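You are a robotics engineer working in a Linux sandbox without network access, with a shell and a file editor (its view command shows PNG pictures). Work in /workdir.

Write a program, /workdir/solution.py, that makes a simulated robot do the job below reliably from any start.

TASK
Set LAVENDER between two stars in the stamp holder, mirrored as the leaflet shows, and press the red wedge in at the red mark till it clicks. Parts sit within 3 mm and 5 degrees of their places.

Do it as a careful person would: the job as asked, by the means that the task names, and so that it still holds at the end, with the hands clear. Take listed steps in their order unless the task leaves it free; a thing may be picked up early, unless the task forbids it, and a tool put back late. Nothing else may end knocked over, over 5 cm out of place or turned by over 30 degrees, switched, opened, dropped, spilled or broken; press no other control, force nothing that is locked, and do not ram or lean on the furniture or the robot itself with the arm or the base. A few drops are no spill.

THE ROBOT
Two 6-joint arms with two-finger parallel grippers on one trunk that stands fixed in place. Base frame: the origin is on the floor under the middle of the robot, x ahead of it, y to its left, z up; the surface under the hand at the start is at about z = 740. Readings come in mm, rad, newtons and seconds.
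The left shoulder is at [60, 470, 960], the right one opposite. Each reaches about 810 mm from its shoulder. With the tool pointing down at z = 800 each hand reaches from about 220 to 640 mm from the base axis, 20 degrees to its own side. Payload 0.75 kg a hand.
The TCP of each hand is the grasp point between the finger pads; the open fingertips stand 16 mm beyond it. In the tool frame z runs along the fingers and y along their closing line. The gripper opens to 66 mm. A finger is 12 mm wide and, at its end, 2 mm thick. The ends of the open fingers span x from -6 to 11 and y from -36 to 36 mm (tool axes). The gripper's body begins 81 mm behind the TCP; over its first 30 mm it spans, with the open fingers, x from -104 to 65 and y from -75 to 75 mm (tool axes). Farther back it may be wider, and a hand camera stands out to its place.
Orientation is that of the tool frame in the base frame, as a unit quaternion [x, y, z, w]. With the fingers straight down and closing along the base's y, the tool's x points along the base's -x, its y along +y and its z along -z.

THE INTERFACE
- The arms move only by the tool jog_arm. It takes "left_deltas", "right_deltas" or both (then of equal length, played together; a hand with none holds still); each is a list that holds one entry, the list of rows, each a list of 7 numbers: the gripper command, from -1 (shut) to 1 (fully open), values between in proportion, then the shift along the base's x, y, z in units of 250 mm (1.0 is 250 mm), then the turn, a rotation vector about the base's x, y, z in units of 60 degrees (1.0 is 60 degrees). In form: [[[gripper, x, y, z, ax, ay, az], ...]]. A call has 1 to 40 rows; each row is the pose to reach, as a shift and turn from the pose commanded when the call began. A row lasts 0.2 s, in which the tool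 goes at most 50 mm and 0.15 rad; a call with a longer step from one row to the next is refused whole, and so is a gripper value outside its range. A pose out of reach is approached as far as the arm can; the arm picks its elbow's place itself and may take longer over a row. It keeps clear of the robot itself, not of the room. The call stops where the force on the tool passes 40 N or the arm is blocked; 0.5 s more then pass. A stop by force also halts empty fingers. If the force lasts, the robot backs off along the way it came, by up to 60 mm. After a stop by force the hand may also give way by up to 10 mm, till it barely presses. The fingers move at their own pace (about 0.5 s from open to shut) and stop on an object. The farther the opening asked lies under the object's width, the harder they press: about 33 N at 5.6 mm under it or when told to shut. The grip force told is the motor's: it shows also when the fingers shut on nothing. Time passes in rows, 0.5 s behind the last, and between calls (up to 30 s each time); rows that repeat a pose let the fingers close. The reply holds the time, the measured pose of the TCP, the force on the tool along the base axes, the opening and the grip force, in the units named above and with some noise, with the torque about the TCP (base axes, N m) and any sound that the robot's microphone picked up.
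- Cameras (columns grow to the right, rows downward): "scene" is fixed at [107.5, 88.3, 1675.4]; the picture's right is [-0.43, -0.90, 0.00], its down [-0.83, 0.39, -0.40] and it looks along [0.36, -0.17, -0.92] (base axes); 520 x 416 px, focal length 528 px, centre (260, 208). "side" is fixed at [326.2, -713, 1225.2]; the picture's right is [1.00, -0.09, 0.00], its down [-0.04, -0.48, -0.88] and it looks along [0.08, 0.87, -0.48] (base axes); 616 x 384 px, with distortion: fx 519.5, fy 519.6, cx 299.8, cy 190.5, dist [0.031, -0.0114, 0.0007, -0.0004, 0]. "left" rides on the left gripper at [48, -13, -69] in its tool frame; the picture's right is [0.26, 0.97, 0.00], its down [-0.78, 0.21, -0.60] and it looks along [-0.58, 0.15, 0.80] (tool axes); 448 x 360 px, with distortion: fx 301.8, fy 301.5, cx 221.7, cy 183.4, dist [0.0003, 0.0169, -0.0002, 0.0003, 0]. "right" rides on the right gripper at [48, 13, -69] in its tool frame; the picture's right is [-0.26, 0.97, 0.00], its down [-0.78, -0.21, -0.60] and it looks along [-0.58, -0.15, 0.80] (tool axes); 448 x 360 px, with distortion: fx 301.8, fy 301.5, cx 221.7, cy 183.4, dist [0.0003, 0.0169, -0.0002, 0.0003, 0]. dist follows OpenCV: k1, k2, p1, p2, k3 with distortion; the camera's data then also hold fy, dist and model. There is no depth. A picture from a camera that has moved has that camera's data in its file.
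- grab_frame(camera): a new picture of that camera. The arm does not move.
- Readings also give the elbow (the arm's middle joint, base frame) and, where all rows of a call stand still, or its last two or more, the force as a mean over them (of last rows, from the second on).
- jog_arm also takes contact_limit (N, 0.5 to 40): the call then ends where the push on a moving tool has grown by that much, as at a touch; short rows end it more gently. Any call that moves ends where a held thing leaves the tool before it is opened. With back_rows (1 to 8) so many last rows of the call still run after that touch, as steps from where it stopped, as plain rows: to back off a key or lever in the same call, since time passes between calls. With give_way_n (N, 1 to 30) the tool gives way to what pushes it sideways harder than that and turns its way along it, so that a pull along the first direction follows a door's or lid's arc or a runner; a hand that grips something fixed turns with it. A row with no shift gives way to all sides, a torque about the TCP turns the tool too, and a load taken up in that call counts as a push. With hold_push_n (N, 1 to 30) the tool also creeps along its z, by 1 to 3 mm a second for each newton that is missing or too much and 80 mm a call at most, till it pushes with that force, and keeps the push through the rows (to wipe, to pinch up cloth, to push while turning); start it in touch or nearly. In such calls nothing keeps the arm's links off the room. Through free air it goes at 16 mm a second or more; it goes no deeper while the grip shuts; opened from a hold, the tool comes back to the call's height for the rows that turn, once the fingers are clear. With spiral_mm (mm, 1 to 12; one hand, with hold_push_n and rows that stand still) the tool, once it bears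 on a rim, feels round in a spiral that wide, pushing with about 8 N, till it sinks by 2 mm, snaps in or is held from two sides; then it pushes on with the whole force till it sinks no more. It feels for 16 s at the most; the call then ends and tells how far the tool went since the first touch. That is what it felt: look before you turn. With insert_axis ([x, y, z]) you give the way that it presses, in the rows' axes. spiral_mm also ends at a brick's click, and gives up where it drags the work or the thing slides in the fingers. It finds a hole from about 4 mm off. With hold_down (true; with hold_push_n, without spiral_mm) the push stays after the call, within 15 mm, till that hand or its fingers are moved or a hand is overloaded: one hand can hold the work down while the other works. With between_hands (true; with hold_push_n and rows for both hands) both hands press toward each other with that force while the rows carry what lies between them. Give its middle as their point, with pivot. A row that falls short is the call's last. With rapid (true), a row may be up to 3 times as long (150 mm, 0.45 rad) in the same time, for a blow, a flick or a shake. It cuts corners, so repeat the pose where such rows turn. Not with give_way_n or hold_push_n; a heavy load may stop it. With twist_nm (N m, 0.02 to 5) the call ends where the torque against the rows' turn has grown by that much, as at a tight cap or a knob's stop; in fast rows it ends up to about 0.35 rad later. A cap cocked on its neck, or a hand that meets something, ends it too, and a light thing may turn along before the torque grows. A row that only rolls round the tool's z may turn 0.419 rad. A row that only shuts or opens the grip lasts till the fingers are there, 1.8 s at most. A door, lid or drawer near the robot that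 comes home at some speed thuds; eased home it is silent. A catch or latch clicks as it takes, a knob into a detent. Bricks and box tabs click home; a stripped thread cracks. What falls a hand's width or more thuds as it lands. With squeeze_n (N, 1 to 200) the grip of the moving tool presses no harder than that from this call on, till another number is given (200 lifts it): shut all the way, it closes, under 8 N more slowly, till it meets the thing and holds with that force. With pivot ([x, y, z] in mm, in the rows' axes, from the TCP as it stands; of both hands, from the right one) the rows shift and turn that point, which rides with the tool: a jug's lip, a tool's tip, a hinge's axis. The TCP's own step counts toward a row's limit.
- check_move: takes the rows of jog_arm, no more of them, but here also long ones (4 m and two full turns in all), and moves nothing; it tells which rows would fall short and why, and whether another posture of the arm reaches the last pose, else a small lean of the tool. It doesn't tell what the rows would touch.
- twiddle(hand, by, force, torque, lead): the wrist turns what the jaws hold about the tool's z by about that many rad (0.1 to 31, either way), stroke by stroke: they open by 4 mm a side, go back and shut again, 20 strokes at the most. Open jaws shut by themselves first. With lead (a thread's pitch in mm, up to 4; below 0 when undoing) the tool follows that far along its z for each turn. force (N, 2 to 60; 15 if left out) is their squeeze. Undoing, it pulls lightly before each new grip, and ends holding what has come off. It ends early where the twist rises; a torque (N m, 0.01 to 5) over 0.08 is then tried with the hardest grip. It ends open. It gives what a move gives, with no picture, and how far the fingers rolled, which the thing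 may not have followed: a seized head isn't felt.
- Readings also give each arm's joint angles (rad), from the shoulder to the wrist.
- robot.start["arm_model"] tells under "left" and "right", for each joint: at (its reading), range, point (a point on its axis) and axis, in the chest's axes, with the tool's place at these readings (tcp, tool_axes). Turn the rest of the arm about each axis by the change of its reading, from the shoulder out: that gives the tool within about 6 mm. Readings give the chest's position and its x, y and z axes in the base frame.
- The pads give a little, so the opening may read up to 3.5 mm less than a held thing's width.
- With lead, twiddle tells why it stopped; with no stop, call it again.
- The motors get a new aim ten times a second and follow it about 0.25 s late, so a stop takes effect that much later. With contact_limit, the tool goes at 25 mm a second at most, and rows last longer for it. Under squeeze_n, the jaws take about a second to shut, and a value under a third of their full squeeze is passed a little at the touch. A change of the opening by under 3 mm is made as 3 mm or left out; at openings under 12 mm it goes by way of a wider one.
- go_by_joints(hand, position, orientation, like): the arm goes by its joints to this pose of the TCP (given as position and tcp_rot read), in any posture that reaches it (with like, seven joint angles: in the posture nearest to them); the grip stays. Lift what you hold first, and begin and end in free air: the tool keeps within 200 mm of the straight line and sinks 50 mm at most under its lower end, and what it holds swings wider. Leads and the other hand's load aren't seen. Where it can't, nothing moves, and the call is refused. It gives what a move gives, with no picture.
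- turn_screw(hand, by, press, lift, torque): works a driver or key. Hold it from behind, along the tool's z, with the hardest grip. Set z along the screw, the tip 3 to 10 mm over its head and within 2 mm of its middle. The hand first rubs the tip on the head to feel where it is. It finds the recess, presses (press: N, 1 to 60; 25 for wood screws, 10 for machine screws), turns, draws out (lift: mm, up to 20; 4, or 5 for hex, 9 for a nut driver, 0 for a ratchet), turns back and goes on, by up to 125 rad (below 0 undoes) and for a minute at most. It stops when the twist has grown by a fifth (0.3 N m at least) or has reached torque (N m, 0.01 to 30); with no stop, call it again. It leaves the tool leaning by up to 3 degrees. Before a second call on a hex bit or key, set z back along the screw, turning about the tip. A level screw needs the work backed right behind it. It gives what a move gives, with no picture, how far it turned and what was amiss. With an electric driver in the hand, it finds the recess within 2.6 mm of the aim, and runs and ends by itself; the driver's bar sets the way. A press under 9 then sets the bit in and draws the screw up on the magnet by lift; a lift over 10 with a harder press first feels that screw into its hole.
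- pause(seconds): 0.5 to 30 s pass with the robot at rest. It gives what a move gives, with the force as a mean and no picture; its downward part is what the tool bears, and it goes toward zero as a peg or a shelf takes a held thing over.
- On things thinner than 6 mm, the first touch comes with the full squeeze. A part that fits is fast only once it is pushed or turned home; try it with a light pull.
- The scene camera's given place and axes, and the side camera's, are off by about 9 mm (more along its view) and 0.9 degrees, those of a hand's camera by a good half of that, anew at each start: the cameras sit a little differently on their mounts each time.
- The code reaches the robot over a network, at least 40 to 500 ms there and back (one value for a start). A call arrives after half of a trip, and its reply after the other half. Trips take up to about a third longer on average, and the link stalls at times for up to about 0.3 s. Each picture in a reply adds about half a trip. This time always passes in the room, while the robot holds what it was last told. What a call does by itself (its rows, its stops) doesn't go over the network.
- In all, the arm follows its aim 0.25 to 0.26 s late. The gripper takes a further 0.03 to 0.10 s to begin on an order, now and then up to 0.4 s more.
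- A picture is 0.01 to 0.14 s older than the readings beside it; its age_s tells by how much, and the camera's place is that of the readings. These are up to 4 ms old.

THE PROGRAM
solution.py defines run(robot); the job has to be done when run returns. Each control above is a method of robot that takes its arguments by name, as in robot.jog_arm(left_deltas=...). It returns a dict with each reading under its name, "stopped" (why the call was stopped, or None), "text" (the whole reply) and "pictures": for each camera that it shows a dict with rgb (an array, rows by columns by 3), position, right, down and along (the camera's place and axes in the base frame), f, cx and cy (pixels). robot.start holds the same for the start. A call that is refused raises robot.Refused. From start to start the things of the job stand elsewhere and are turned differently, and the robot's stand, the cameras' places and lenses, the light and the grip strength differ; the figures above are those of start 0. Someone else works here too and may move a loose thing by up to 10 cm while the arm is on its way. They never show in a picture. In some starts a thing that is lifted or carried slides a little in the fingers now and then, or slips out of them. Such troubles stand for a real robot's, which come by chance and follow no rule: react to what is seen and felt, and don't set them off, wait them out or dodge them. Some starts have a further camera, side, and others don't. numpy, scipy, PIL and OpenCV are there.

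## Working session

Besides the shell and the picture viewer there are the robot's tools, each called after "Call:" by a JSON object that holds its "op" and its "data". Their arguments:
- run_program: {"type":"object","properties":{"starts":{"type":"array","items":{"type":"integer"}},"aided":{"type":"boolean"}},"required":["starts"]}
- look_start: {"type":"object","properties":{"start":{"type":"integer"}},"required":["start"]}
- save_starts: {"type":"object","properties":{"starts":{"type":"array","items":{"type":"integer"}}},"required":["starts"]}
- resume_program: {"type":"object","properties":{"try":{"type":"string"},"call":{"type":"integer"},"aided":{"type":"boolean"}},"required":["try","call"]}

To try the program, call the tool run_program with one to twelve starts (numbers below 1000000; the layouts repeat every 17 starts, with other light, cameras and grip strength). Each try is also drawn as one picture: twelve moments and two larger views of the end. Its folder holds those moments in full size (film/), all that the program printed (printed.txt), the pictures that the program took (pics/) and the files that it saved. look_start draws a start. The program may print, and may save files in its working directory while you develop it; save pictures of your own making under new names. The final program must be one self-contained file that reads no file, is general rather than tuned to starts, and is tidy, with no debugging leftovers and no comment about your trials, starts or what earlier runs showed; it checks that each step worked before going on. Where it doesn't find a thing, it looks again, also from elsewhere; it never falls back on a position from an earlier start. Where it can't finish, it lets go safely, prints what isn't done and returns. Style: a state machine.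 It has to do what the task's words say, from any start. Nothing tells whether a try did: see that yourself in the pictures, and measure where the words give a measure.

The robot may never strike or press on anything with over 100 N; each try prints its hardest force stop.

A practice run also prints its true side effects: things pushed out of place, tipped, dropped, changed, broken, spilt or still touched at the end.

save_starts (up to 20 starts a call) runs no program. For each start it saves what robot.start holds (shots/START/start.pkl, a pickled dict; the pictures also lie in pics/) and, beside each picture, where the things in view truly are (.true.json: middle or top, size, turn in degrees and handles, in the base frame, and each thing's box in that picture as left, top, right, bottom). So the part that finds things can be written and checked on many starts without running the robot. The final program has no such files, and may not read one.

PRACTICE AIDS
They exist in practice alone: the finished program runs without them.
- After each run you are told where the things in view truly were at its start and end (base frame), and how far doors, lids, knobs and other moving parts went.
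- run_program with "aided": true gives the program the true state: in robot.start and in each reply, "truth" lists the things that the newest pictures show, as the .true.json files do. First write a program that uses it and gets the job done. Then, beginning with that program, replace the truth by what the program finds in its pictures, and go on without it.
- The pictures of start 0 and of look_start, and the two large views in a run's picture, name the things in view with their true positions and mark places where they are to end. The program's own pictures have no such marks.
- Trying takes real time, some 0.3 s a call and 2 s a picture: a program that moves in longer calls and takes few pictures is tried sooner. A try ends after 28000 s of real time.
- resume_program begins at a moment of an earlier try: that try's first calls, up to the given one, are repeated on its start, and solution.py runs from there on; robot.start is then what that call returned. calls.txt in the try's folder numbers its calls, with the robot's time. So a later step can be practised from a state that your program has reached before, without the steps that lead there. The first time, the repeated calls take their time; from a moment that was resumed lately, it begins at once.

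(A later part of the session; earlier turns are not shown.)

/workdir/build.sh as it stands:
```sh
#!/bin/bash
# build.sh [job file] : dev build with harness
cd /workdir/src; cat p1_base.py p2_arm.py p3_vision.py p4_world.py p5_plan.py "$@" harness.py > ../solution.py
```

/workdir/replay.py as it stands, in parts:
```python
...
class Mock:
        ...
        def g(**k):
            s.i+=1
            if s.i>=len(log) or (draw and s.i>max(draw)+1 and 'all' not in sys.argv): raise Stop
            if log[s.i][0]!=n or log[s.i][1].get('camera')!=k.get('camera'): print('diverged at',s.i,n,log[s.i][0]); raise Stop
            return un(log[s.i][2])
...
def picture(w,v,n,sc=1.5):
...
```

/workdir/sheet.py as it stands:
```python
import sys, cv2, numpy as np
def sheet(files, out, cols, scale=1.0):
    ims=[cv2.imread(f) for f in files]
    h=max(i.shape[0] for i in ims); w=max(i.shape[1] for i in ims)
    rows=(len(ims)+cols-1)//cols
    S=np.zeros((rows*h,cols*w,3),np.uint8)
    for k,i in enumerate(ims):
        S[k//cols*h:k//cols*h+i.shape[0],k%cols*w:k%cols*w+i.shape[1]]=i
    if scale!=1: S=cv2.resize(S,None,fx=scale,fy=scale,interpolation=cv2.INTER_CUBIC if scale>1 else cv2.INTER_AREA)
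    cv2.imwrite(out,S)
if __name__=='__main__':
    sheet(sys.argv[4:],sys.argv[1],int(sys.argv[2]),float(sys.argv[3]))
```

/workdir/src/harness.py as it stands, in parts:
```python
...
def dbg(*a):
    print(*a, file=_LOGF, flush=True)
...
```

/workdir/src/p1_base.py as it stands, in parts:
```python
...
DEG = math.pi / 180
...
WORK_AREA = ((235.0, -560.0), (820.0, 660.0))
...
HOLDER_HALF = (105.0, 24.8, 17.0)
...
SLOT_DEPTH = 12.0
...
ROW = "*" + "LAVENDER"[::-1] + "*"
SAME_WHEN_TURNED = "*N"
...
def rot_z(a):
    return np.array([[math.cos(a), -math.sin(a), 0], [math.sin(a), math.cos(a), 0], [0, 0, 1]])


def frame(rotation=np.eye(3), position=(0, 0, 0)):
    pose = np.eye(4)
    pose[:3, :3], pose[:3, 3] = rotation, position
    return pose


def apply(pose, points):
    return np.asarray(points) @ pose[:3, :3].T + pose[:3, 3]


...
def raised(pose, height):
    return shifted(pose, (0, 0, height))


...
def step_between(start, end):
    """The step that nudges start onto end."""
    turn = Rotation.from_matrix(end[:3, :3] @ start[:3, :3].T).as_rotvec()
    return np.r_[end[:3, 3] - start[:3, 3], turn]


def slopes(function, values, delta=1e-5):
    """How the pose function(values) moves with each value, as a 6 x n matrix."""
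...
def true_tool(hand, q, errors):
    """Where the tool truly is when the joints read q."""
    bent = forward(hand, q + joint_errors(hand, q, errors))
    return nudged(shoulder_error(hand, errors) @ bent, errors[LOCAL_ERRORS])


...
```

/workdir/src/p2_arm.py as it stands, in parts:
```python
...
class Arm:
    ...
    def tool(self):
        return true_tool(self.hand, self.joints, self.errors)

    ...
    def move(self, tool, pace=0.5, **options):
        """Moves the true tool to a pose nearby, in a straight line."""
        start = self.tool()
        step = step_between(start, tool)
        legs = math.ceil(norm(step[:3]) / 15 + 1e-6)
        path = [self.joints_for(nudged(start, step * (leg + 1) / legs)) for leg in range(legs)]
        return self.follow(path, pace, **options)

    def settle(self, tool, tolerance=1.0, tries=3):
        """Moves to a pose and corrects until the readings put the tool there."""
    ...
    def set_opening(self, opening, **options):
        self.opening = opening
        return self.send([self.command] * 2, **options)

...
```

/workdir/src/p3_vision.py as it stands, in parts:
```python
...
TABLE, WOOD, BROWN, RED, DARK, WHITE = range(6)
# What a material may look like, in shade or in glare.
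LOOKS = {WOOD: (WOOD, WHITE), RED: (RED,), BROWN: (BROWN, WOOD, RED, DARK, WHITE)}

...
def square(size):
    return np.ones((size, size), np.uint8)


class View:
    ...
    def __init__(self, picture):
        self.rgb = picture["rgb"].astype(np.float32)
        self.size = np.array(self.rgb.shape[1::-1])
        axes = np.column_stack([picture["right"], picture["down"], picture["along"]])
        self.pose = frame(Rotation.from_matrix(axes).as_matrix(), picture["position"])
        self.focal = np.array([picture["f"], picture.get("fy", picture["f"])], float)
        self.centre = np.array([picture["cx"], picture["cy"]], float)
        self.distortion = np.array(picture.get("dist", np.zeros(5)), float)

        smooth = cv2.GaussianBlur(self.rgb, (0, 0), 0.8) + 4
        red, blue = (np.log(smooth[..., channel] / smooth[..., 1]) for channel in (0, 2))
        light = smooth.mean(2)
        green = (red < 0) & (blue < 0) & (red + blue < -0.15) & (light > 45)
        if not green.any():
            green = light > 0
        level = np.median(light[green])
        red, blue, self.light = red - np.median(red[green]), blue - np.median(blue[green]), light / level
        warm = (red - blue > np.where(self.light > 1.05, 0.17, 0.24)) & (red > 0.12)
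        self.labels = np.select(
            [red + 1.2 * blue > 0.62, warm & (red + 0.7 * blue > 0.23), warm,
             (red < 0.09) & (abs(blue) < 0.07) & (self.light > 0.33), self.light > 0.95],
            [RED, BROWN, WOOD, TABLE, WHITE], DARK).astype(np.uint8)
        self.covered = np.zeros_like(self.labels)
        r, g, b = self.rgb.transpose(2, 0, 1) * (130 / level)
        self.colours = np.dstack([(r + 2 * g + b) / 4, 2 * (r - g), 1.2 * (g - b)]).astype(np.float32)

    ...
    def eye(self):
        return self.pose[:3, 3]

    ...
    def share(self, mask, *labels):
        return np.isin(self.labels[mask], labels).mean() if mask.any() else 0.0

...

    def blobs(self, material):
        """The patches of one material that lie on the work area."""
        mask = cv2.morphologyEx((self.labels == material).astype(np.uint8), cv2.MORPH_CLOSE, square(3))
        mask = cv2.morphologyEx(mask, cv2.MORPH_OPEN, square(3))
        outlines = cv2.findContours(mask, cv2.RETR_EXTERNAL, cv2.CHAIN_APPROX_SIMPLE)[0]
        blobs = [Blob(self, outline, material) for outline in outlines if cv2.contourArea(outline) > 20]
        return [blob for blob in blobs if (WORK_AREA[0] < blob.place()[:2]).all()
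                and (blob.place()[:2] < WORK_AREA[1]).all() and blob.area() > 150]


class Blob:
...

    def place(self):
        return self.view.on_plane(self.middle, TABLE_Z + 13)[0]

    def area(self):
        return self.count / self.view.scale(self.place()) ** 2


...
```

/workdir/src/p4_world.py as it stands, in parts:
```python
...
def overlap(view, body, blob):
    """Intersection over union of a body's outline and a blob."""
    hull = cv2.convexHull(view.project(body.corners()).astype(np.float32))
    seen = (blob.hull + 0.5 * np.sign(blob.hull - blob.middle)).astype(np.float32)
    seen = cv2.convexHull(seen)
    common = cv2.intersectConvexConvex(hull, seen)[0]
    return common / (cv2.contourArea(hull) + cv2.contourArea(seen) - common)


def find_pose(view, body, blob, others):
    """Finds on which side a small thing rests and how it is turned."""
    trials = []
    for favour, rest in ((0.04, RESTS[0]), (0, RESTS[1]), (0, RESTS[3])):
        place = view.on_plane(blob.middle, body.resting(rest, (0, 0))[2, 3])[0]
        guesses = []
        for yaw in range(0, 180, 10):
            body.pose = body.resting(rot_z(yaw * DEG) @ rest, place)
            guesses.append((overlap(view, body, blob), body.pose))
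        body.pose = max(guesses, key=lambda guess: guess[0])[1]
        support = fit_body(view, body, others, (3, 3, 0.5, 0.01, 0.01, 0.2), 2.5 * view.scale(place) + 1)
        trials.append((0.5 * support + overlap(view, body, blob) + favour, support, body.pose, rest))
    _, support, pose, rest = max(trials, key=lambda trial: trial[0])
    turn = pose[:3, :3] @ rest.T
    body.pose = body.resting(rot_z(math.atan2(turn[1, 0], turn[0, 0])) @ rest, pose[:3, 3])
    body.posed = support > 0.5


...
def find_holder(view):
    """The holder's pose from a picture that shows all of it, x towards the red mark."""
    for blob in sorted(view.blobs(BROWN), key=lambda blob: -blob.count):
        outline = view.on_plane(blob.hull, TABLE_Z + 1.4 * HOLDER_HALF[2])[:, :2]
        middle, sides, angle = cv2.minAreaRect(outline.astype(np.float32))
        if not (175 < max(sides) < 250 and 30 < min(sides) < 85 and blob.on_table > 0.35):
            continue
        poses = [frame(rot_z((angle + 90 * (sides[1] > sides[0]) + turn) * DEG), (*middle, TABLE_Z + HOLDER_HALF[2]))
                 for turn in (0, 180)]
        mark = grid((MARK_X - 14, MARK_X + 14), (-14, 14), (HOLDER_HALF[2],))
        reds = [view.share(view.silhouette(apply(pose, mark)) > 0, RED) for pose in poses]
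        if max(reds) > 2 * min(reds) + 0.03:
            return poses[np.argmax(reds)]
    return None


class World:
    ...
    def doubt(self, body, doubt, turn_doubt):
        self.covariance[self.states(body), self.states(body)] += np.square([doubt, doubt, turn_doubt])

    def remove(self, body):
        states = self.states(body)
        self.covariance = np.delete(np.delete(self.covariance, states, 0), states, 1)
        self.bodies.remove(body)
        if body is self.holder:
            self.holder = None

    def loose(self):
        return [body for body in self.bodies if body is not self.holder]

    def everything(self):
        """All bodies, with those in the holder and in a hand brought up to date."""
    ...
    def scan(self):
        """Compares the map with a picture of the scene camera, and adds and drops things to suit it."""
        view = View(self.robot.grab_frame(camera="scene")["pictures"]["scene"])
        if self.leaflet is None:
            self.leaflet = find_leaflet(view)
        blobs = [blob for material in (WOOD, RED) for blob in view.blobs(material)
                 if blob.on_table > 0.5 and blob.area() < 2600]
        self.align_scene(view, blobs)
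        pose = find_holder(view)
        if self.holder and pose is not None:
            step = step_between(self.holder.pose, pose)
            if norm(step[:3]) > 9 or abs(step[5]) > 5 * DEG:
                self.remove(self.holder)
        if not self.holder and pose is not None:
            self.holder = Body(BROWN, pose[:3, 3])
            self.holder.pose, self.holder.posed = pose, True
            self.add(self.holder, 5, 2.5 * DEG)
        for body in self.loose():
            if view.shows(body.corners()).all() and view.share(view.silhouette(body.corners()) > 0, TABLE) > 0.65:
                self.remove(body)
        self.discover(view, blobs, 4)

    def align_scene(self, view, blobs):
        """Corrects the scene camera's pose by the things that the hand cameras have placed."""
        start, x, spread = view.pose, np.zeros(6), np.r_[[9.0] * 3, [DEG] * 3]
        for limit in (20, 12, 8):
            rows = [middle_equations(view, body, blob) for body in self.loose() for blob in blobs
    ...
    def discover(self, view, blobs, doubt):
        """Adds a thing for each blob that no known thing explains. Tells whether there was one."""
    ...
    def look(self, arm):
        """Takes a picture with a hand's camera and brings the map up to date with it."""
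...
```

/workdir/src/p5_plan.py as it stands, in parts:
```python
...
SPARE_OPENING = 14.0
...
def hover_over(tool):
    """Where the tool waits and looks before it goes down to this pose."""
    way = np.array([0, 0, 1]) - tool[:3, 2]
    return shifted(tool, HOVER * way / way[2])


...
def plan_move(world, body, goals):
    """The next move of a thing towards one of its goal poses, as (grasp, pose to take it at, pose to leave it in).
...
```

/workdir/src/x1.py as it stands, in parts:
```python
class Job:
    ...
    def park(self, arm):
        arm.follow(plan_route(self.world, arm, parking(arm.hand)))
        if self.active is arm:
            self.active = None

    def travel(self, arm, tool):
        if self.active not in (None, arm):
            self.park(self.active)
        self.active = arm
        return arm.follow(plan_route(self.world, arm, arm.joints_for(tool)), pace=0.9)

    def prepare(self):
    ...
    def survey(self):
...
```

Call:
{"op": "run_program", "data": {"starts": [1,11,15,6]}}

```text
start 1: the program ran to its end; ended at 96 s after 53 calls; force stops 0; side effects: none; picture: runs/011_start1/film.png
truly, at the start (base frame, mm): stamp holder middle [612.0, 276.0, 757.0], turned 91.0 degrees; star block middle [728.0, 506.0, 754.0], turned -108.0 degrees; letter r block middle [408.0, 246.0, 754.0], turned -23.0 degrees; letter e block middle [364.0, 41.0, 754.0], turned -175.0 degrees; letter d block middle [451.0, 213.0, 754.0], turned -119.0 degrees; letter n block middle [491.0, -52.0, 754.0], turned 5.0 degrees; letter e block middle [433.0, -18.0, 754.0], turned -178.0 degrees; letter v block middle [443.0, 507.0, 754.0], turned -63.0 degrees; letter a block middle [456.0, 372.0, 754.0], turned -85.0 degrees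; letter l block middle [439.0, 92.0, 754.0], turned -54.0 degrees; star block middle [651.0, 477.0, 754.0], turned 162.0 degrees; locking wedge middle [545.0, 86.0, 746.0], turned -9.0 degrees; letter p block middle [495.0, 300.0, 754.0], turned -81.0 degrees; letter m block middle [500.0, 395.0, 754.0], turned -173.0 degrees; letter t block middle [500.0, 5.0, 754.0], turned 2.0 degrees
truly, at the end (base frame, mm): stamp holder middle [612.0, 276.0, 757.0], turned 91.0 degrees; star block middle [728.0, 506.0, 754.0], turned -108.0 degrees; letter r block middle [408.0, 246.0, 754.0], turned -23.0 degrees; letter e block middle [364.0, 41.0, 754.0], turned -175.0 degrees; letter d block middle [451.0, 213.0, 754.0], turned -119.0 degrees; letter n block middle [491.0, -52.0, 754.0], turned 5.0 degrees; letter e block middle [433.0, -18.0, 754.0], turned -178.0 degrees; letter v block middle [443.0, 507.0, 754.0], turned -63.0 degrees; letter a block middle [456.0, 372.0, 754.0], turned -85.0 degrees; letter l block middle [439.0, 92.0, 754.0], turned -54.0 degrees; star block middle [651.0, 477.0, 754.0], turned 162.0 degrees; locking wedge middle [545.0, 86.0, 746.0], turned -9.0 degrees
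**?ADEELMNPRT [True, np.True_]

start 11: the program ran to its end; ended at 77 s after 41 calls; force stops 0; side effects: none; picture: runs/011_start11/film.png
truly, at the start (base frame, mm): stamp holder middle [475.0, 94.0, 757.0], turned 1.0 degrees; star block middle [491.0, 260.0, 754.0], turned 99.0 degrees; letter r block middle [495.0, -121.0, 754.0], turned 179.0 degrees; letter e block middle [561.0, -11.0, 754.0], turned -5.0 degrees; letter d block middle [570.0, 189.0, 754.0], turned 180.0 degrees; letter n block middle [550.0, -135.0, 754.0], turned -127.0 degrees; letter e block middle [534.0, -214.0, 754.0], turned 46.0 degrees; letter v block middle [492.0, 29.0, 754.0], turned -85.0 degrees; letter a block middle [477.0, 187.0, 754.0], turned 107.0 degrees; letter l block middle [616.0, -107.0, 754.0], turned -142.0 degrees; star block middle [382.0, -87.0, 754.0], turned -63.0 degrees; locking wedge middle [433.0, -29.0, 757.0], turned -64.0 degrees; letter t block middle [450.0, -145.0, 754.0], turned 2.0 degrees; letter p block middle [445.0, 150.0, 754.0], turned -81.0 degrees; letter m block middle [450.0, 245.0, 754.0], turned -173.0 degrees
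truly, at the end (base frame, mm): stamp holder middle [475.0, 94.0, 757.0], turned 1.0 degrees; star block middle [491.0, 260.0, 754.0], turned 99.0 degrees; letter r block middle [495.0, -121.0, 754.0], turned 179.0 degrees; letter e block middle [561.0, -11.0, 754.0], turned -5.0 degrees; letter d block middle [570.0, 189.0, 754.0], turned 180.0 degrees; letter n block middle [550.0, -135.0, 754.0], turned -127.0 degrees; letter e block middle [534.0, -214.0, 754.0], turned 46.0 degrees; letter v block middle [492.0, 29.0, 754.0], turned -85.0 degrees; letter a block middle [477.0, 187.0, 754.0], turned 107.0 degrees; letter l block middle [616.0, -107.0, 754.0], turned -142.0 degrees; star block middle [382.0, -87.0, 754.0], turned -63.0 degrees; locking wedge middle [433.0, -29.0, 757.0], turned -64.0 degrees
**ADEELMNPRTV [True, np.True_]

start 15: the program ran to its end; ended at 99 s after 50 calls; force stops 0; side effects: none; picture: runs/011_start15/film.png
truly, at the start (base frame, mm): stamp holder middle [589.0, -107.0, 757.0], turned -101.0 degrees; star block middle [436.0, -158.0, 754.0], turned -99.0 degrees; letter r block middle [472.0, -75.0, 754.0], turned 44.0 degrees; letter e block middle [316.0, -72.0, 754.0], turned -102.0 degrees; letter d block middle [458.0, -243.0, 754.0], turned 179.0 degrees; letter n block middle [359.0, -257.0, 754.0], turned -47.0 degrees; letter e block middle [499.0, 23.0, 754.0], turned 68.0 degrees; letter v block middle [514.0, -61.0, 754.0], turned 102.0 degrees; letter a block middle [541.0, 173.0, 754.0], turned 132.0 degrees; letter l block middle [513.0, -153.0, 754.0], turned 33.0 degrees; star block middle [514.0, 124.0, 754.0], turned -133.0 degrees; locking wedge middle [507.0, -200.0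, 746.0], turned -155.0 degrees; letter t block middle [450.0, -295.0, 754.0], turned 2.0 degrees; letter m block middle [450.0, 95.0, 754.0], turned -173.0 degrees; letter p block middle [445.0, 0.0, 754.0], turned -81.0 degrees; stamp leaflet middle [768.0, -95.0, 873.0], turned -90.0 degrees
truly, at the end (base frame, mm): stamp holder middle [589.0, -107.0, 757.0], turned -101.0 degrees; star block middle [436.0, -158.0, 754.0], turned -99.0 degrees; letter r block middle [472.0, -75.0, 754.0], turned 44.0 degrees; letter e block middle [316.0, -72.0, 754.0], turned -102.0 degrees; letter d block middle [458.0, -243.0, 754.0], turned 179.0 degrees; letter n block middle [359.0, -257.0, 754.0], turned -47.0 degrees; letter e block middle [499.0, 23.0, 754.0], turned 68.0 degrees; letter v block middle [514.0, -61.0, 754.0], turned 102.0 degrees; letter a block middle [541.0, 173.0, 754.0], turned 132.0 degrees; letter l block middle [513.0, -153.0, 754.0], turned 33.0 degrees; star block middle [514.0, 124.0, 754.0], turned -133.0 degrees; locking wedge middle [507.0, -200.0, 746.0], turned -155.0 degrees
**?ADEELMNPRTV [True, np.True_]

start 6: the program ran to its end; ended at 98 s after 56 calls; force stops 0; side effects: none; picture: runs/011_start6/film.png
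truly, at the start (base frame, mm): stamp holder middle [521.0, 127.0, 757.0], turned -87.0 degrees; star block middle [438.0, 235.0, 754.0], turned 102.0 degrees; letter r block middle [584.0, 19.0, 754.0], turned 6.0 degrees; letter e block middle [602.0, 63.0, 754.0], turned 120.0 degrees; letter d block middle [438.0, 377.0, 754.0], turned 132.0 degrees; letter n block middle [398.0, 104.0, 754.0], turned 75.0 degrees; letter e block middle [581.0, 233.0, 754.0], turned 91.0 degrees; letter v block middle [367.0, 144.0, 754.0], turned 137.0 degrees; letter a block middle [349.0, 309.0, 754.0], turned 74.0 degrees; letter l block middle [598.0, -38.0, 754.0], turned -16.0 degrees; star block middle [587.0, 323.0, 754.0], turned -168.0 degrees; locking wedge middle [456.0, 30.0, 746.0], turned 118.0 degrees; letter p block middle [445.0, 200.0, 754.0], turned -81.0 degrees; letter m block middle [450.0, 295.0, 754.0], turned -173.0 degrees; letter t block middle [450.0, -95.0, 754.0], turned 2.0 degrees
truly, at the end (base frame, mm): stamp holder middle [521.0, 127.0, 757.0], turned -87.0 degrees; star block middle [438.0, 235.0, 754.0], turned 102.0 degrees; letter r block middle [584.0, 19.0, 754.0], turned 6.0 degrees; letter e block middle [602.0, 63.0, 754.0], turned 120.0 degrees; letter d block middle [438.0, 377.0, 754.0], turned 132.0 degrees; letter n block middle [398.0, 104.0, 754.0], turned 75.0 degrees; letter e block middle [581.0, 233.0, 754.0], turned 91.0 degrees; letter v block middle [367.0, 144.0, 754.0], turned 137.0 degrees; letter a block middle [349.0, 309.0, 754.0], turned 74.0 degrees; letter l block middle [598.0, -38.0, 754.0], turned -16.0 degrees; star block middle [587.0, 323.0, 754.0], turned -168.0 degrees; locking wedge middle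 [456.0, 30.0, 746.0], turned 118.0 degrees
**?ADEELMNPTV [True, np.True_]
```

```bash
cd /workdir && for s in 1 15 6; do echo == $s; grep -E "look|None .* True|False|leaflet" runs/011_start$s/dev.txt | awk '/look/{f=1} f' | grep -vE "holder|red"; done; python3 replay.py 011_start11 11 30 33 36
```

```text
== 1
  look 11 left corr [-1.2 -4.8  9.3] [ 1.1  2.  -0. ] sup H1.0 R0.8 D0.8 n 15 
  look 14 left corr [-4.6  2.3 -4.8] [-0.2 -0.8 -0.7] sup H1.0 R0.9 ?1.0 D0.9 W1.0 n 15 
  look 17 left corr [ 3.3 -1.1 -2.7] [ 0.4  0.2 -0. ] sup H1.0 n 15 
  look 20 left corr [-0.2 -0.3 -0.1] [-0.2 -0.5 -0. ] sup H0.9 R1.0 ?0.9 D0.8 P1.0 W0.9 n 15 
  look 23 left corr [ 0.8 -1.6 -2. ] [ 0.3  0.  -1.3] sup H0.8 A1.0 P0.9 M0.8 n 15 
  look 26 left corr [0.1 0.9 0.3] [0.1 0.1 0.6] sup A1.0 ?0.9 n 15 
  look 29 left corr [-0.8  0.3 -0.9] [-0.2  0.3  0.1] sup H1.0 *1.0 n 15 
  look 32 left corr [-1.3 -0.5 -0.6] [0.  0.2 0.1] sup *1.0 n 15 
  look 35 left corr [ 1.  -1.5 -0.2] [-0.  -0.3  0.3] sup L1.0 D1.0 N0.9 T1.0 W0.6 n 15 
  look 38 left corr [ 0.8 -0.  -0.8] [ 0.2 -0.1 -0.1] sup E0.9 L1.0 T1.0 n 15 
  look 47 right corr [-5.5 -7.   1.4] [-0.1 -2.  -0.8] sup H1.0 E0.9 E0.9 L1.0 D1.0 N0.9 T0.8 P1.0 W0.9 n 15 
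  look 50 right corr [ 0.7 -0.7 -0.9] [ 0.1  0.1 -0.2] sup H1.0 E0.7 L0.9 D0.9 N0.8 T0.7 P0.9 W0.8 n 15 
    wood None [438.6 498.  753. ] yaw 0.0 up [0. 0. 1.] False 0.0
leaflet (array([731.38, 210.26, 740.  ]), -8.0)
== 15
  look 12 left corr [ -2.4 -11.1   1. ] [-2.7  3.2  2.3] sup H1.0 M1.0 *1.0 A1.0 n 16 
  look 15 left corr [3.4 0.6 0.7] [0.1 0.5 0. ] sup H1.0 P0.9 M1.0 ?0.9 E0.9 ?0.9 *1.0 A1.0 n 16 
  look 18 left corr [-0.5 -0.3 -1.3] [-0.3 -0.4 -0.1] sup H1.0 L0.9 ?0.5 W0.8 n 16 
  look 21 left corr [-0.7  1.1 -0.3] [-0.2  0.7  0.2] sup H0.9 P0.9 ?0.9 L0.9 E1.0 ?0.9 *1.0 A1.0 W0.6 n 16 
  look 25 left corr [ 0.2 -0.4 -0.1] [ 0.  -0.2 -0.1] sup  n 15 
  look 32 right corr [ -0.8 -20.8   3.5] [-4.   0.4 -2.4] sup H1.0 T1.0 *1.0 D0.9 ?0.7 L1.0 ?1.0 W0.8 n 15 
  look 35 right corr [ 1.6 -0.9 -1. ] [0.3 0.1 0. ] sup H1.0 T1.0 *1.0 D1.0 ?0.9 L0.7 W0.7 n 15 
  look 38 right corr [-1.6  1.5  1.5] [ 0.8 -0.5  0.4] sup H1.0 E0.8 ?1.0 n 15 
  look 41 right corr [-0.1  0.4  0.3] [-0.2  0.4 -0.2] sup H1.0 *1.0 R1.0 L1.0 E0.8 V1.0 W0.7 n 15 
  look 45 right corr [ 0.7 -2.3 -0.2] [-0.2 -0.2 -0.2] sup E1.0 R1.0 n 15 
  look 48 right corr [ 0.5 -1.4  0.1] [0.4 0.3 0. ] sup H1.0 N1.0 T1.0 *1.0 D0.9 R0.8 L0.9 V0.9 W0.8 n 15 
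leaflet (array([ 674., -110.,  740.]), 0.0)
== 6
  look 11 left corr [7.5 0.3 3.8] [-0.3  1.5 -0.7] sup H0.9 P1.0 *0.9 M0.8 D0.9 n 15 
  look 14 left corr [-0.4 -0.5  0.1] [-0.1 -0.   0. ] sup H1.0 N0.9 P0.8 *1.0 M0.9 W0.6 n 15 
  look 17 left corr [-2.2 -4.5  0.1] [-0.5 -0.2  0.5] sup H1.0 ?1.0 P0.9 *1.1 M1.0 n 15 
  look 20 left corr [0.7 0.5 0.3] [-0.1  0.1 -0.1] sup H0.9 ?0.9 N1.0 W0.6 n 15 
  look 23 left corr [-0.9 -0.2  0.1] [ 0.1 -0.2 -0.1] sup H0.6 N1.0 V0.9 P0.8 *1.0 n 15 
  look 26 left corr [ 0.2  0.9 -0. ] [-0.  -0.1  0.1] sup H0.6 ?0.8 P0.8 *1.0 M0.9 A1.0 n 15 
  look 29 left corr [ 1.7 -1.8  1.2] [-0.  -0.2  0. ] sup E1.0 *1.0 n 15 
  look 32 left corr [-1.5  1.3 -0.7] [ 0.4  0.4 -0.1] sup H1.0 E0.9 n 15 
  look 41 right corr [1.7 0.1 0.8] [-2.6 -3.7  2.1] sup H1.0 E1.0 N0.9 V1.0 W0.7 n 15 
  look 44 right corr [-1.4  1.  -0.7] [-0.2  0.  -0.1] sup H0.9 E1.0 N0.9 E1.1 *1.0 W0.7 n 15 
  look 47 right corr [-0.2  1.  -0.4] [ 0.  -0.2  0. ] sup H0.6 E1.0 E0.9 P0.7 *1.0 *0.8 M0.9 n 15 
  look 50 right corr [ 0.9 -0.   0.6] [-0.2 -0.3 -0.2] sup T1.0 W0.7 n 15 
  look 53 right corr [-0.3 -1.1  0.5] [-0.1 -0.  -0. ] sup H0.7 L0.9 E1.0 n 15 
    wood None [588.7  11.7 753. ] yaw 0.0 up [0. 0. 1.] False 0.0
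leaflet (array([683.47, 208.26, 740.  ]), -7.0)
```

View /workdir/v/a.png

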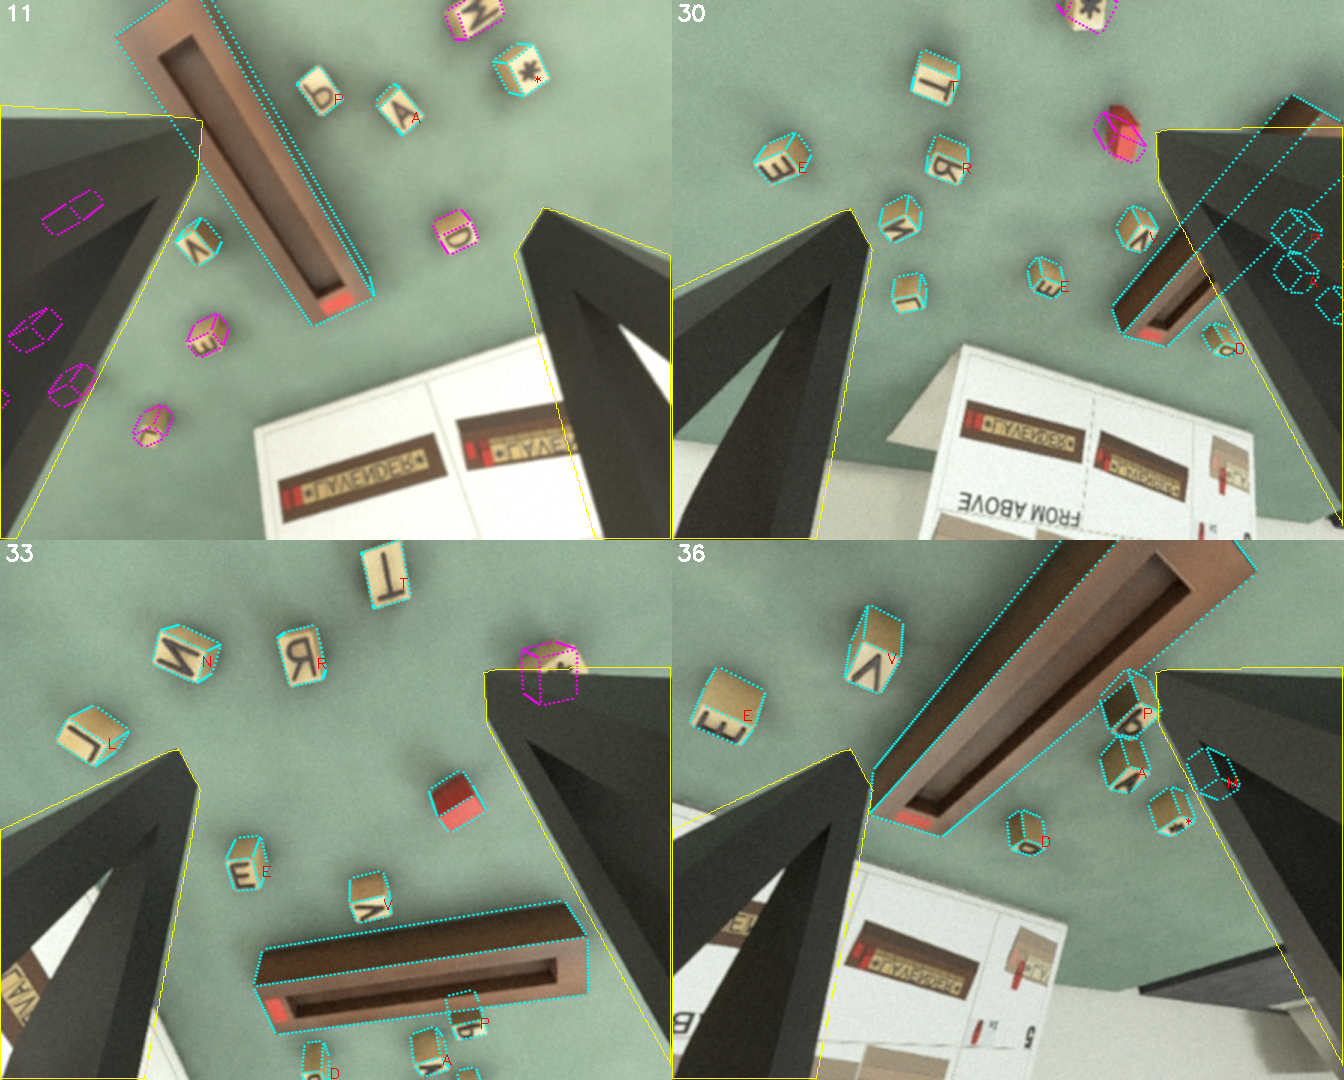

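```bash
cd /workdir && cat > xb.py <<'E'
for m in (WOOD,RED):
    for b in v.blobs(m): print(n,m,b.middle.round(),b.place().round(),round(b.area()),round(b.on_table,2),b.whole)
E
X=xb.py python3 replay.py 011_start1 26 && cp v/a.png v/1.png; X=xb.py python3 replay.py 011_start6 53 && cp v/a.png v/2.png;  X=xb.py python3 replay.py 011_start11 30 labels && cp v/a.png v/3.png; python3 replay.py 011_start6 53 labels && cp v/a.png v/4.png; python3 sheet.py v/a.png 2 1 v/[1-4].png
```

```text
26 1 [113. 330.] [650. 471. 753.] 898 1.0 True
26 1 [231. 104.] [435. 501. 753.] 274 0.66 False
53 1 [298. 258.] [816. 175. 753.] 3085 0.0 False
53 1 [302. 115.] [589.  11. 753.] 701 0.86 False
53 1 [214. 108.] [602. -45. 753.] 748 1.0 True
53 1 [391.  42.] [531.  24. 753.] 1271 0.49 False
53 3 [248. 251.] [806.  89. 753.] 519 0.0 False
53 3 [414.  67.] [537.  50. 753.] 284 0.0 False
30 1 [374. 310.] [779. 411. 753.] 1939 0.0 False
30 1 [238. 289.] [789.  95. 753.] 2964 0.0 False
30 1 [365. 226.] [574. 194. 753.] 776 1.0 False
30 1 [158. 195.] [ 620. -103.  753.] 765 1.0 True
30 1 [249. 184.] [563.  -7. 753.] 692 1.0 True
30 1 [338. 158.] [489.  72. 753.] 201 0.36 False
30 1 [309. 152.] [495.  34. 753.] 798 1.0 True
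30 1 [152. 145.] [ 552. -131.  753.] 711 1.0 True
30 1 [183. 106.] [ 498. -117.  753.] 672 1.0 True
30 1 [ 74. 105.] [ 536. -210.  753.] 699 0.96 True
30 1 [403.  84.] [392.  71. 753.] 178 0.65 False
30 1 [175.  52.] [ 453. -141.  753.] 627 1.0 True
30 1 [275.   8.] [389. -80. 753.] 314 0.97 False
30 3 [287. 306.] [817. 219. 753.] 233 0.0 False
30 3 [201. 280.] [781.  21. 753.] 296 0.0 False
30 3 [318. 223.] [592. 122. 753.] 153 0.17 False
30 3 [300.  88.] [437. -21. 753.] 520 0.72 False
```

View /workdir/v/a.png

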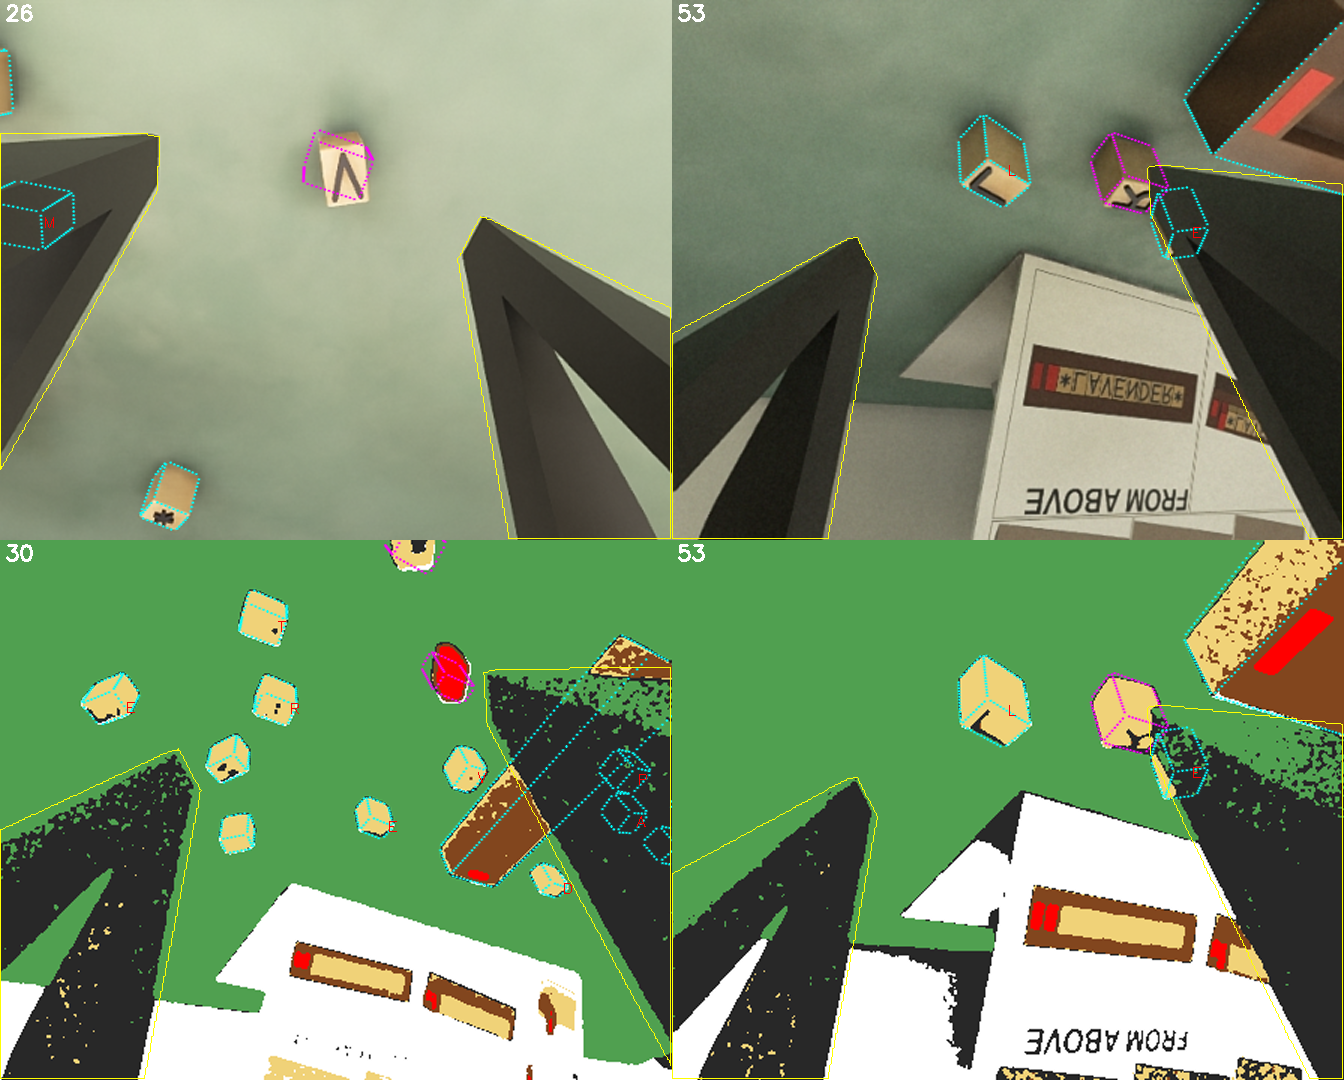

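```bash
cd /workdir/src && cat > ../ed.py <<'E'
def sub(f,a,b):
    f='/workdir/src/'+f; s=open(f).read(); assert s.count(a)==1,(f,a,s.count(a)); open(f,'w').write(s.replace(a,b))
def cut(f,a,b,new):
    f='/workdir/src/'+f; s=open(f).read(); assert s.count(a)==1,(f,a,s.count(a)); i=s.index(a); j=s.index(b,i+len(a)); open(f,'w').write(s[:i]+new+s[j:])
E
cd .. && python3 - <<'E'
from ed import *
f='p3_vision.py'
sub(f,'warm & (red + 0.7 * blue > 0.23), warm,','warm & ((red + 0.7 * blue > 0.23) | (self.light < 0.42)), warm,')
cut(f,'    def blobs(self, material):','    def place(self):','''    def patches(self, mask):
        """The patches of a mask that lie on the work area."""
        mask = cv2.morphologyEx(mask.astype(np.uint8), cv2.MORPH_OPEN, square(3))
        outlines = cv2.findContours(mask, cv2.RETR_LIST, cv2.CHAIN_APPROX_SIMPLE)[0]
        blobs = [Blob(self, outline) for outline in outlines if cv2.contourArea(outline, True) < -20]
        return [blob for blob in blobs if (WORK_AREA[0] < blob.place()[:2]).all()
                and (blob.place()[:2] < WORK_AREA[1]).all() and blob.area() > 150]

    def islands(self):
        """The blocks and wedges that are seen whole, with the table all round them."""
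        found = self.patches((self.labels != TABLE) | (cv2.dilate(self.covered, square(3)) > 0))
        return [blob for blob in found if 280 < blob.area() < 1700 and blob.fill > 0.85 and blob.material
                and (blob.hull > 0).all() and (blob.hull < self.size - 1).all()]


class Blob:
    """The convex hull of a patch of a picture."""

    def __init__(self, view, outline):
        self.view, self.hull = view, cv2.convexHull(outline)[:, 0]
        self.fill = cv2.contourArea(outline) / cv2.contourArea(self.hull)
        self.mask = cv2.fillConvexPoly(np.zeros(view.labels.shape, np.uint8), self.hull, 1)
        rows, columns = np.nonzero(self.mask)
        self.count, self.middle = len(rows), np.array([columns.mean(), rows.mean()])
        shares = np.bincount(view.labels[rows, columns], minlength=6) / self.count
        self.material = RED if shares[RED] > 0.3 else WOOD if shares[WOOD] > 0.15 else None

    def on_table(self):
        """The share of the blob's surroundings that is table."""
        return self.view.share(cv2.dilate(self.mask, square(9)) > cv2.dilate(self.mask, square(5)), TABLE)

''')
f='p4_world.py'
sub(f,'''    seen = (blob.hull + 0.5 * np.sign(blob.hull - blob.middle)).astype(np.float32)
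    seen = cv2.convexHull(seen)
''','''    seen = blob.hull.astype(np.float32)
''')
sub(f,'sorted(view.blobs(BROWN), key','sorted(view.patches(view.labels == BROWN), key')
sub(f,'blob.on_table > 0.35','blob.on_table() > 0.35')
sub(f,'''        blobs = [blob for material in (WOOD, RED) for blob in view.blobs(material)
                 if blob.on_table > 0.5 and blob.area() < 2600]
''','''        blobs = view.islands()
''')
sub(f,'''        self.discover(view, blobs, 4)

''','''        self.discover(view, blobs, 4)
        touching = view.patches(view.labels == WOOD) + view.patches(view.labels == RED)
        self.discover(view, [blob for blob in touching
                             if blob.material and blob.on_table() > 0.45 and blob.area() < 2600], 6)

''')
sub(f,'''        blobs = [blob for material in (WOOD, RED) for blob in view.blobs(material)
                 if blob.whole and 250 < blob.area() < 1500]
''','''        blobs = view.islands()
''')
sub(f,'LOOKS' if False else 'def find_pose(view, body, blob, others):','def find_pose(view, body, blob, others):')
sub('p3_vision.py','RED: (RED,),','RED: (RED, BROWN),')
E
cat > src/x2.py <<'E'
def slot_pose(w, body, x, lift=0.0):
    return w.holder.pose @ frame(position=(x, 0, HOLDER_HALF[2] - SLOT_DEPTH + body.half[2] + lift))

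def rel(w, body):
    w.everything()
    L = inv(w.holder.pose) @ body.pose
    s = step_between(np.eye(4), L)
    bottom = apply(L, (0, 0, -body.half[2])) - (0, 0, 17)
    return f"bottom {bottom.round(2)} turn {(s[3:] / DEG).round(2)}"

def pick(self, body, grasp, pose):
    w, arm = self.world, grasp.arm
    arm.opening = grasp.width + SPARE_OPENING
    offset = inv(body.pose) @ pose @ grasp.tool
    self.travel(arm, hover_over(body.pose @ offset))
    w.look(arm)
    arm.settle(raised(body.pose @ offset, 17), 2)
    w.look(arm)
    arm.settle(body.pose @ offset, 0.8)
    dbg('pick miss', step_between(arm.tool(), body.pose @ offset) * [1, 1, 1, 57, 57, 57])
    arm.set_opening(0.0)
    dbg('closed', arm.width, arm.reply[arm.hand + '_gripper_force'])
    actual = inv(arm.tool()) @ body.pose
    body.arm, body.seat = arm, frame(inv(grasp.tool)[:3, :3], actual[:3, 3] * (1, 0, 1))
    w.remove(body)
    w.held = body
    s0 = body.seat
    arm.move(hover_over(arm.tool()))
    w.look(arm)
    dbg('seat change', step_between(s0, body.seat) * [1, 1, 1, 57, 57, 57], arm.width)

def trim(arm, tool, weights, axes, joints):
    J = slopes(lambda q: true_tool(arm.hand, q, arm.errors), arm.joints)

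def insert(self, body, x):
    w, arm = self.world, body.arm
    target = lambda x, lift: slot_pose(w, body, x, lift) @ inv(body.seat)
    self.travel(arm, target(x + 4, 36))
    w.look(arm); dbg('hover', rel(w, body))
    arm.move(target(x + 4, 20))
    dbg('  pred', rel(w, body))
    w.look(arm); dbg('8 above', rel(w, body))
    arm.move(target(x + 4, 14.5), pace=0.15)
    dbg('  pred', rel(w, body))
    w.look(arm); dbg('2.5 above', rel(w, body))
    for _ in range(2):
        arm.move(target(x + 4, 14), pace=0.15)
        dbg('  pred', rel(w, body))
    w.look(arm); dbg('2 above', rel(w, body), arm.reply[arm.hand + '_wrist_force'])
    arm.move(target(x + 4, 7), pace=0.05)
    dbg('  pred', rel(w, body), arm.reply[arm.hand + '_wrist_force'])
    w.doubt(w.holder, 0.5, 0.005)
    w.look(arm); dbg('5 in', rel(w, body))
    arm.move(target(x + 4, 2), pace=0.1)
    dbg('  pred', rel(w, body), arm.reply[arm.hand + '_wrist_force'])
    arm.move(target(x - 1.5, 2), pace=0.1)
    dbg('  pred', rel(w, body), arm.reply[arm.hand + '_wrist_force'])
    h0 = w.holder.pose
    w.doubt(w.holder, 1.5, 0.01)
    w.look(arm); dbg('pushed', rel(w, body), 'holder moved', step_between(h0, w.holder.pose))
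    arm.set_opening(34.0)
    w.held = None
    body.seat = inv(w.holder.pose) @ slot_pose(w, body, x)
    w.row.append(body)
    arm.move(raised(arm.tool(), 40))
    w.look(arm)

def run(robot):
    j = Job(robot)
    j.prepare()
    j.survey()
    w = j.world
    n = 0
    for letter in ROW:
        x = -79 + 16 * n
        body = [b for b in w.loose() if b.letter == letter][0]
        t = _time.time()
        goals = [(slot_pose(w, body, x + 2) @ frame(rot_z(a)), 0) for a in ((0, math.pi) if letter in SAME_WHEN_TURNED else (0,))]
        grasp, pose, target = plan_move(w, body, goals)
        direct = any(target is g[0] for g in goals)
        dbg('PLAN', letter, grasp.arm.hand, grasp.pitch, direct, round(_time.time() - t, 1))
        if not direct:
            continue
        if target is not goals[0][0]:
            body.pose, pose = body.pose @ frame(rot_z(math.pi)), pose @ frame(rot_z(math.pi))
            grasp.tool = frame(rot_z(math.pi)) @ grasp.tool
        pick(j, body, grasp, pose)
        insert(j, body, x)
        n += 1
        if n == 4:
            break
    j.park(j.active)
E
./build.sh x1.py x2.py; for s in 1 6 11 15; do python3 replay.py 011_start$s 2>&1 | tail -1; grep -c False /tmp/rp/dev.txt; grep look /tmp/rp/dev.txt | head -2; done
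```

```text
diverged at 22 jog_arm pause
0
  look 11 left corr [-1.  -5.3  8.2] [ 0.9  1.8 -0.3] sup H1.0 R0.8 D0.8 A0.8 n 15 
  look 14 left corr [-4.   1.3 -4.6] [ 0.  -0.7 -0.5] sup H1.0 R0.9 ?0.9 D0.9 A1.0 P0.8 W1.0 n 15 
diverged at 34 pause jog_arm
0
  look 11 left corr [7.5 0.  3.8] [-0.3  1.5 -0.6] sup H0.9 P1.0 *0.9 M0.8 D0.9 n 15 
  look 14 left corr [-0.4 -0.5  0.1] [-0. -0.  0.] sup H1.0 W0.6 N0.9 P0.8 *1.0 M0.9 n 15 
diverged at 41 jog_arm grab_frame
0
  look 11 left corr [-1.2  1.5  0.6] [-0.7 -0.2 -5.3] sup H1.0 P0.9 ?1.0 A1.0 *1.0 n 15 
  look 14 left corr [ 2.4  2.5 -0.5] [-0.4  0.3  0.1] sup H0.9 W0.6 P0.8 ?1.0 A1.0 ?0.9 D1.0 n 15 
diverged at 47 jog_arm pause
0
  look 12 left corr [ -2.6 -11.1   0.9] [-2.7  3.2  2.3] sup H1.0 M1.0 *1.0 A1.0 n 16 
  look 15 left corr [3.4 0.6 0.7] [0.2 0.5 0. ] sup H1.0 P0.9 M1.0 ?0.9 E0.9 ?0.9 *1.0 A1.0 n 16 
```

Call:
{"op": "run_program", "data": {"starts": [5]}}

```text
start 5: the program ran to its end; ended at 323 s after 202 calls; force stops 0; side effects: none; picture: runs/012_start5/film.png
truly, at the start (base frame, mm): stamp holder middle [530.0, 130.0, 757.0], turned -90.0 degrees; star block middle [443.0, 138.0, 754.0], turned -88.0 degrees; letter r block middle [654.0, -145.0, 754.0], turned -167.0 degrees; letter e block middle [529.0, -27.0, 754.0], turned 27.0 degrees; letter d block middle [527.0, 281.0, 754.0], turned -139.0 degrees; letter n block middle [496.0, -129.0, 754.0], turned -146.0 degrees; letter e block middle [440.0, -145.0, 754.0], turned 99.0 degrees; letter v block middle [608.0, 256.0, 754.0], turned 84.0 degrees; letter a block middle [517.0, 357.0, 754.0], turned -48.0 degrees; letter l block middle [538.0, -81.0, 754.0], turned 13.0 degrees; star block middle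 [456.0, 83.0, 754.0], turned -11.0 degrees; locking wedge middle [453.0, 12.0, 746.0], turned -15.0 degrees; letter p block middle [445.0, 200.0, 754.0], turned -81.0 degrees; letter t block middle [450.0, -95.0, 754.0], turned 2.0 degrees; letter m block middle [450.0, 295.0, 754.0], turned -173.0 degrees
truly, at the end (base frame, mm): stamp holder middle [520.0, 149.0, 757.0], turned -88.0 degrees; star block middle [443.0, 138.0, 754.0], turned -88.0 degrees; letter r block middle [654.0, -145.0, 754.0], turned -167.0 degrees; letter e block middle [529.0, -27.0, 754.0], turned 27.0 degrees; letter d block middle [519.0, 199.0, 770.0], turned -88.0 degrees; letter n block middle [496.0, -129.0, 754.0], turned -146.0 degrees; letter e block middle [440.0, -145.0, 754.0], turned 99.0 degrees; letter v block middle [520.0, 149.0, 776.0], turned -90.0 degrees; letter a block middle [514.0, 354.0, 754.0], turned -40.0 degrees; letter l block middle [538.0, -81.0, 754.0], turned 13.0 degrees; star block middle [518.0, 228.0, 776.0], turned 92.0 degrees; locking wedge middle [453.0, 12.0, 746.0], turned -15.0 degrees
```

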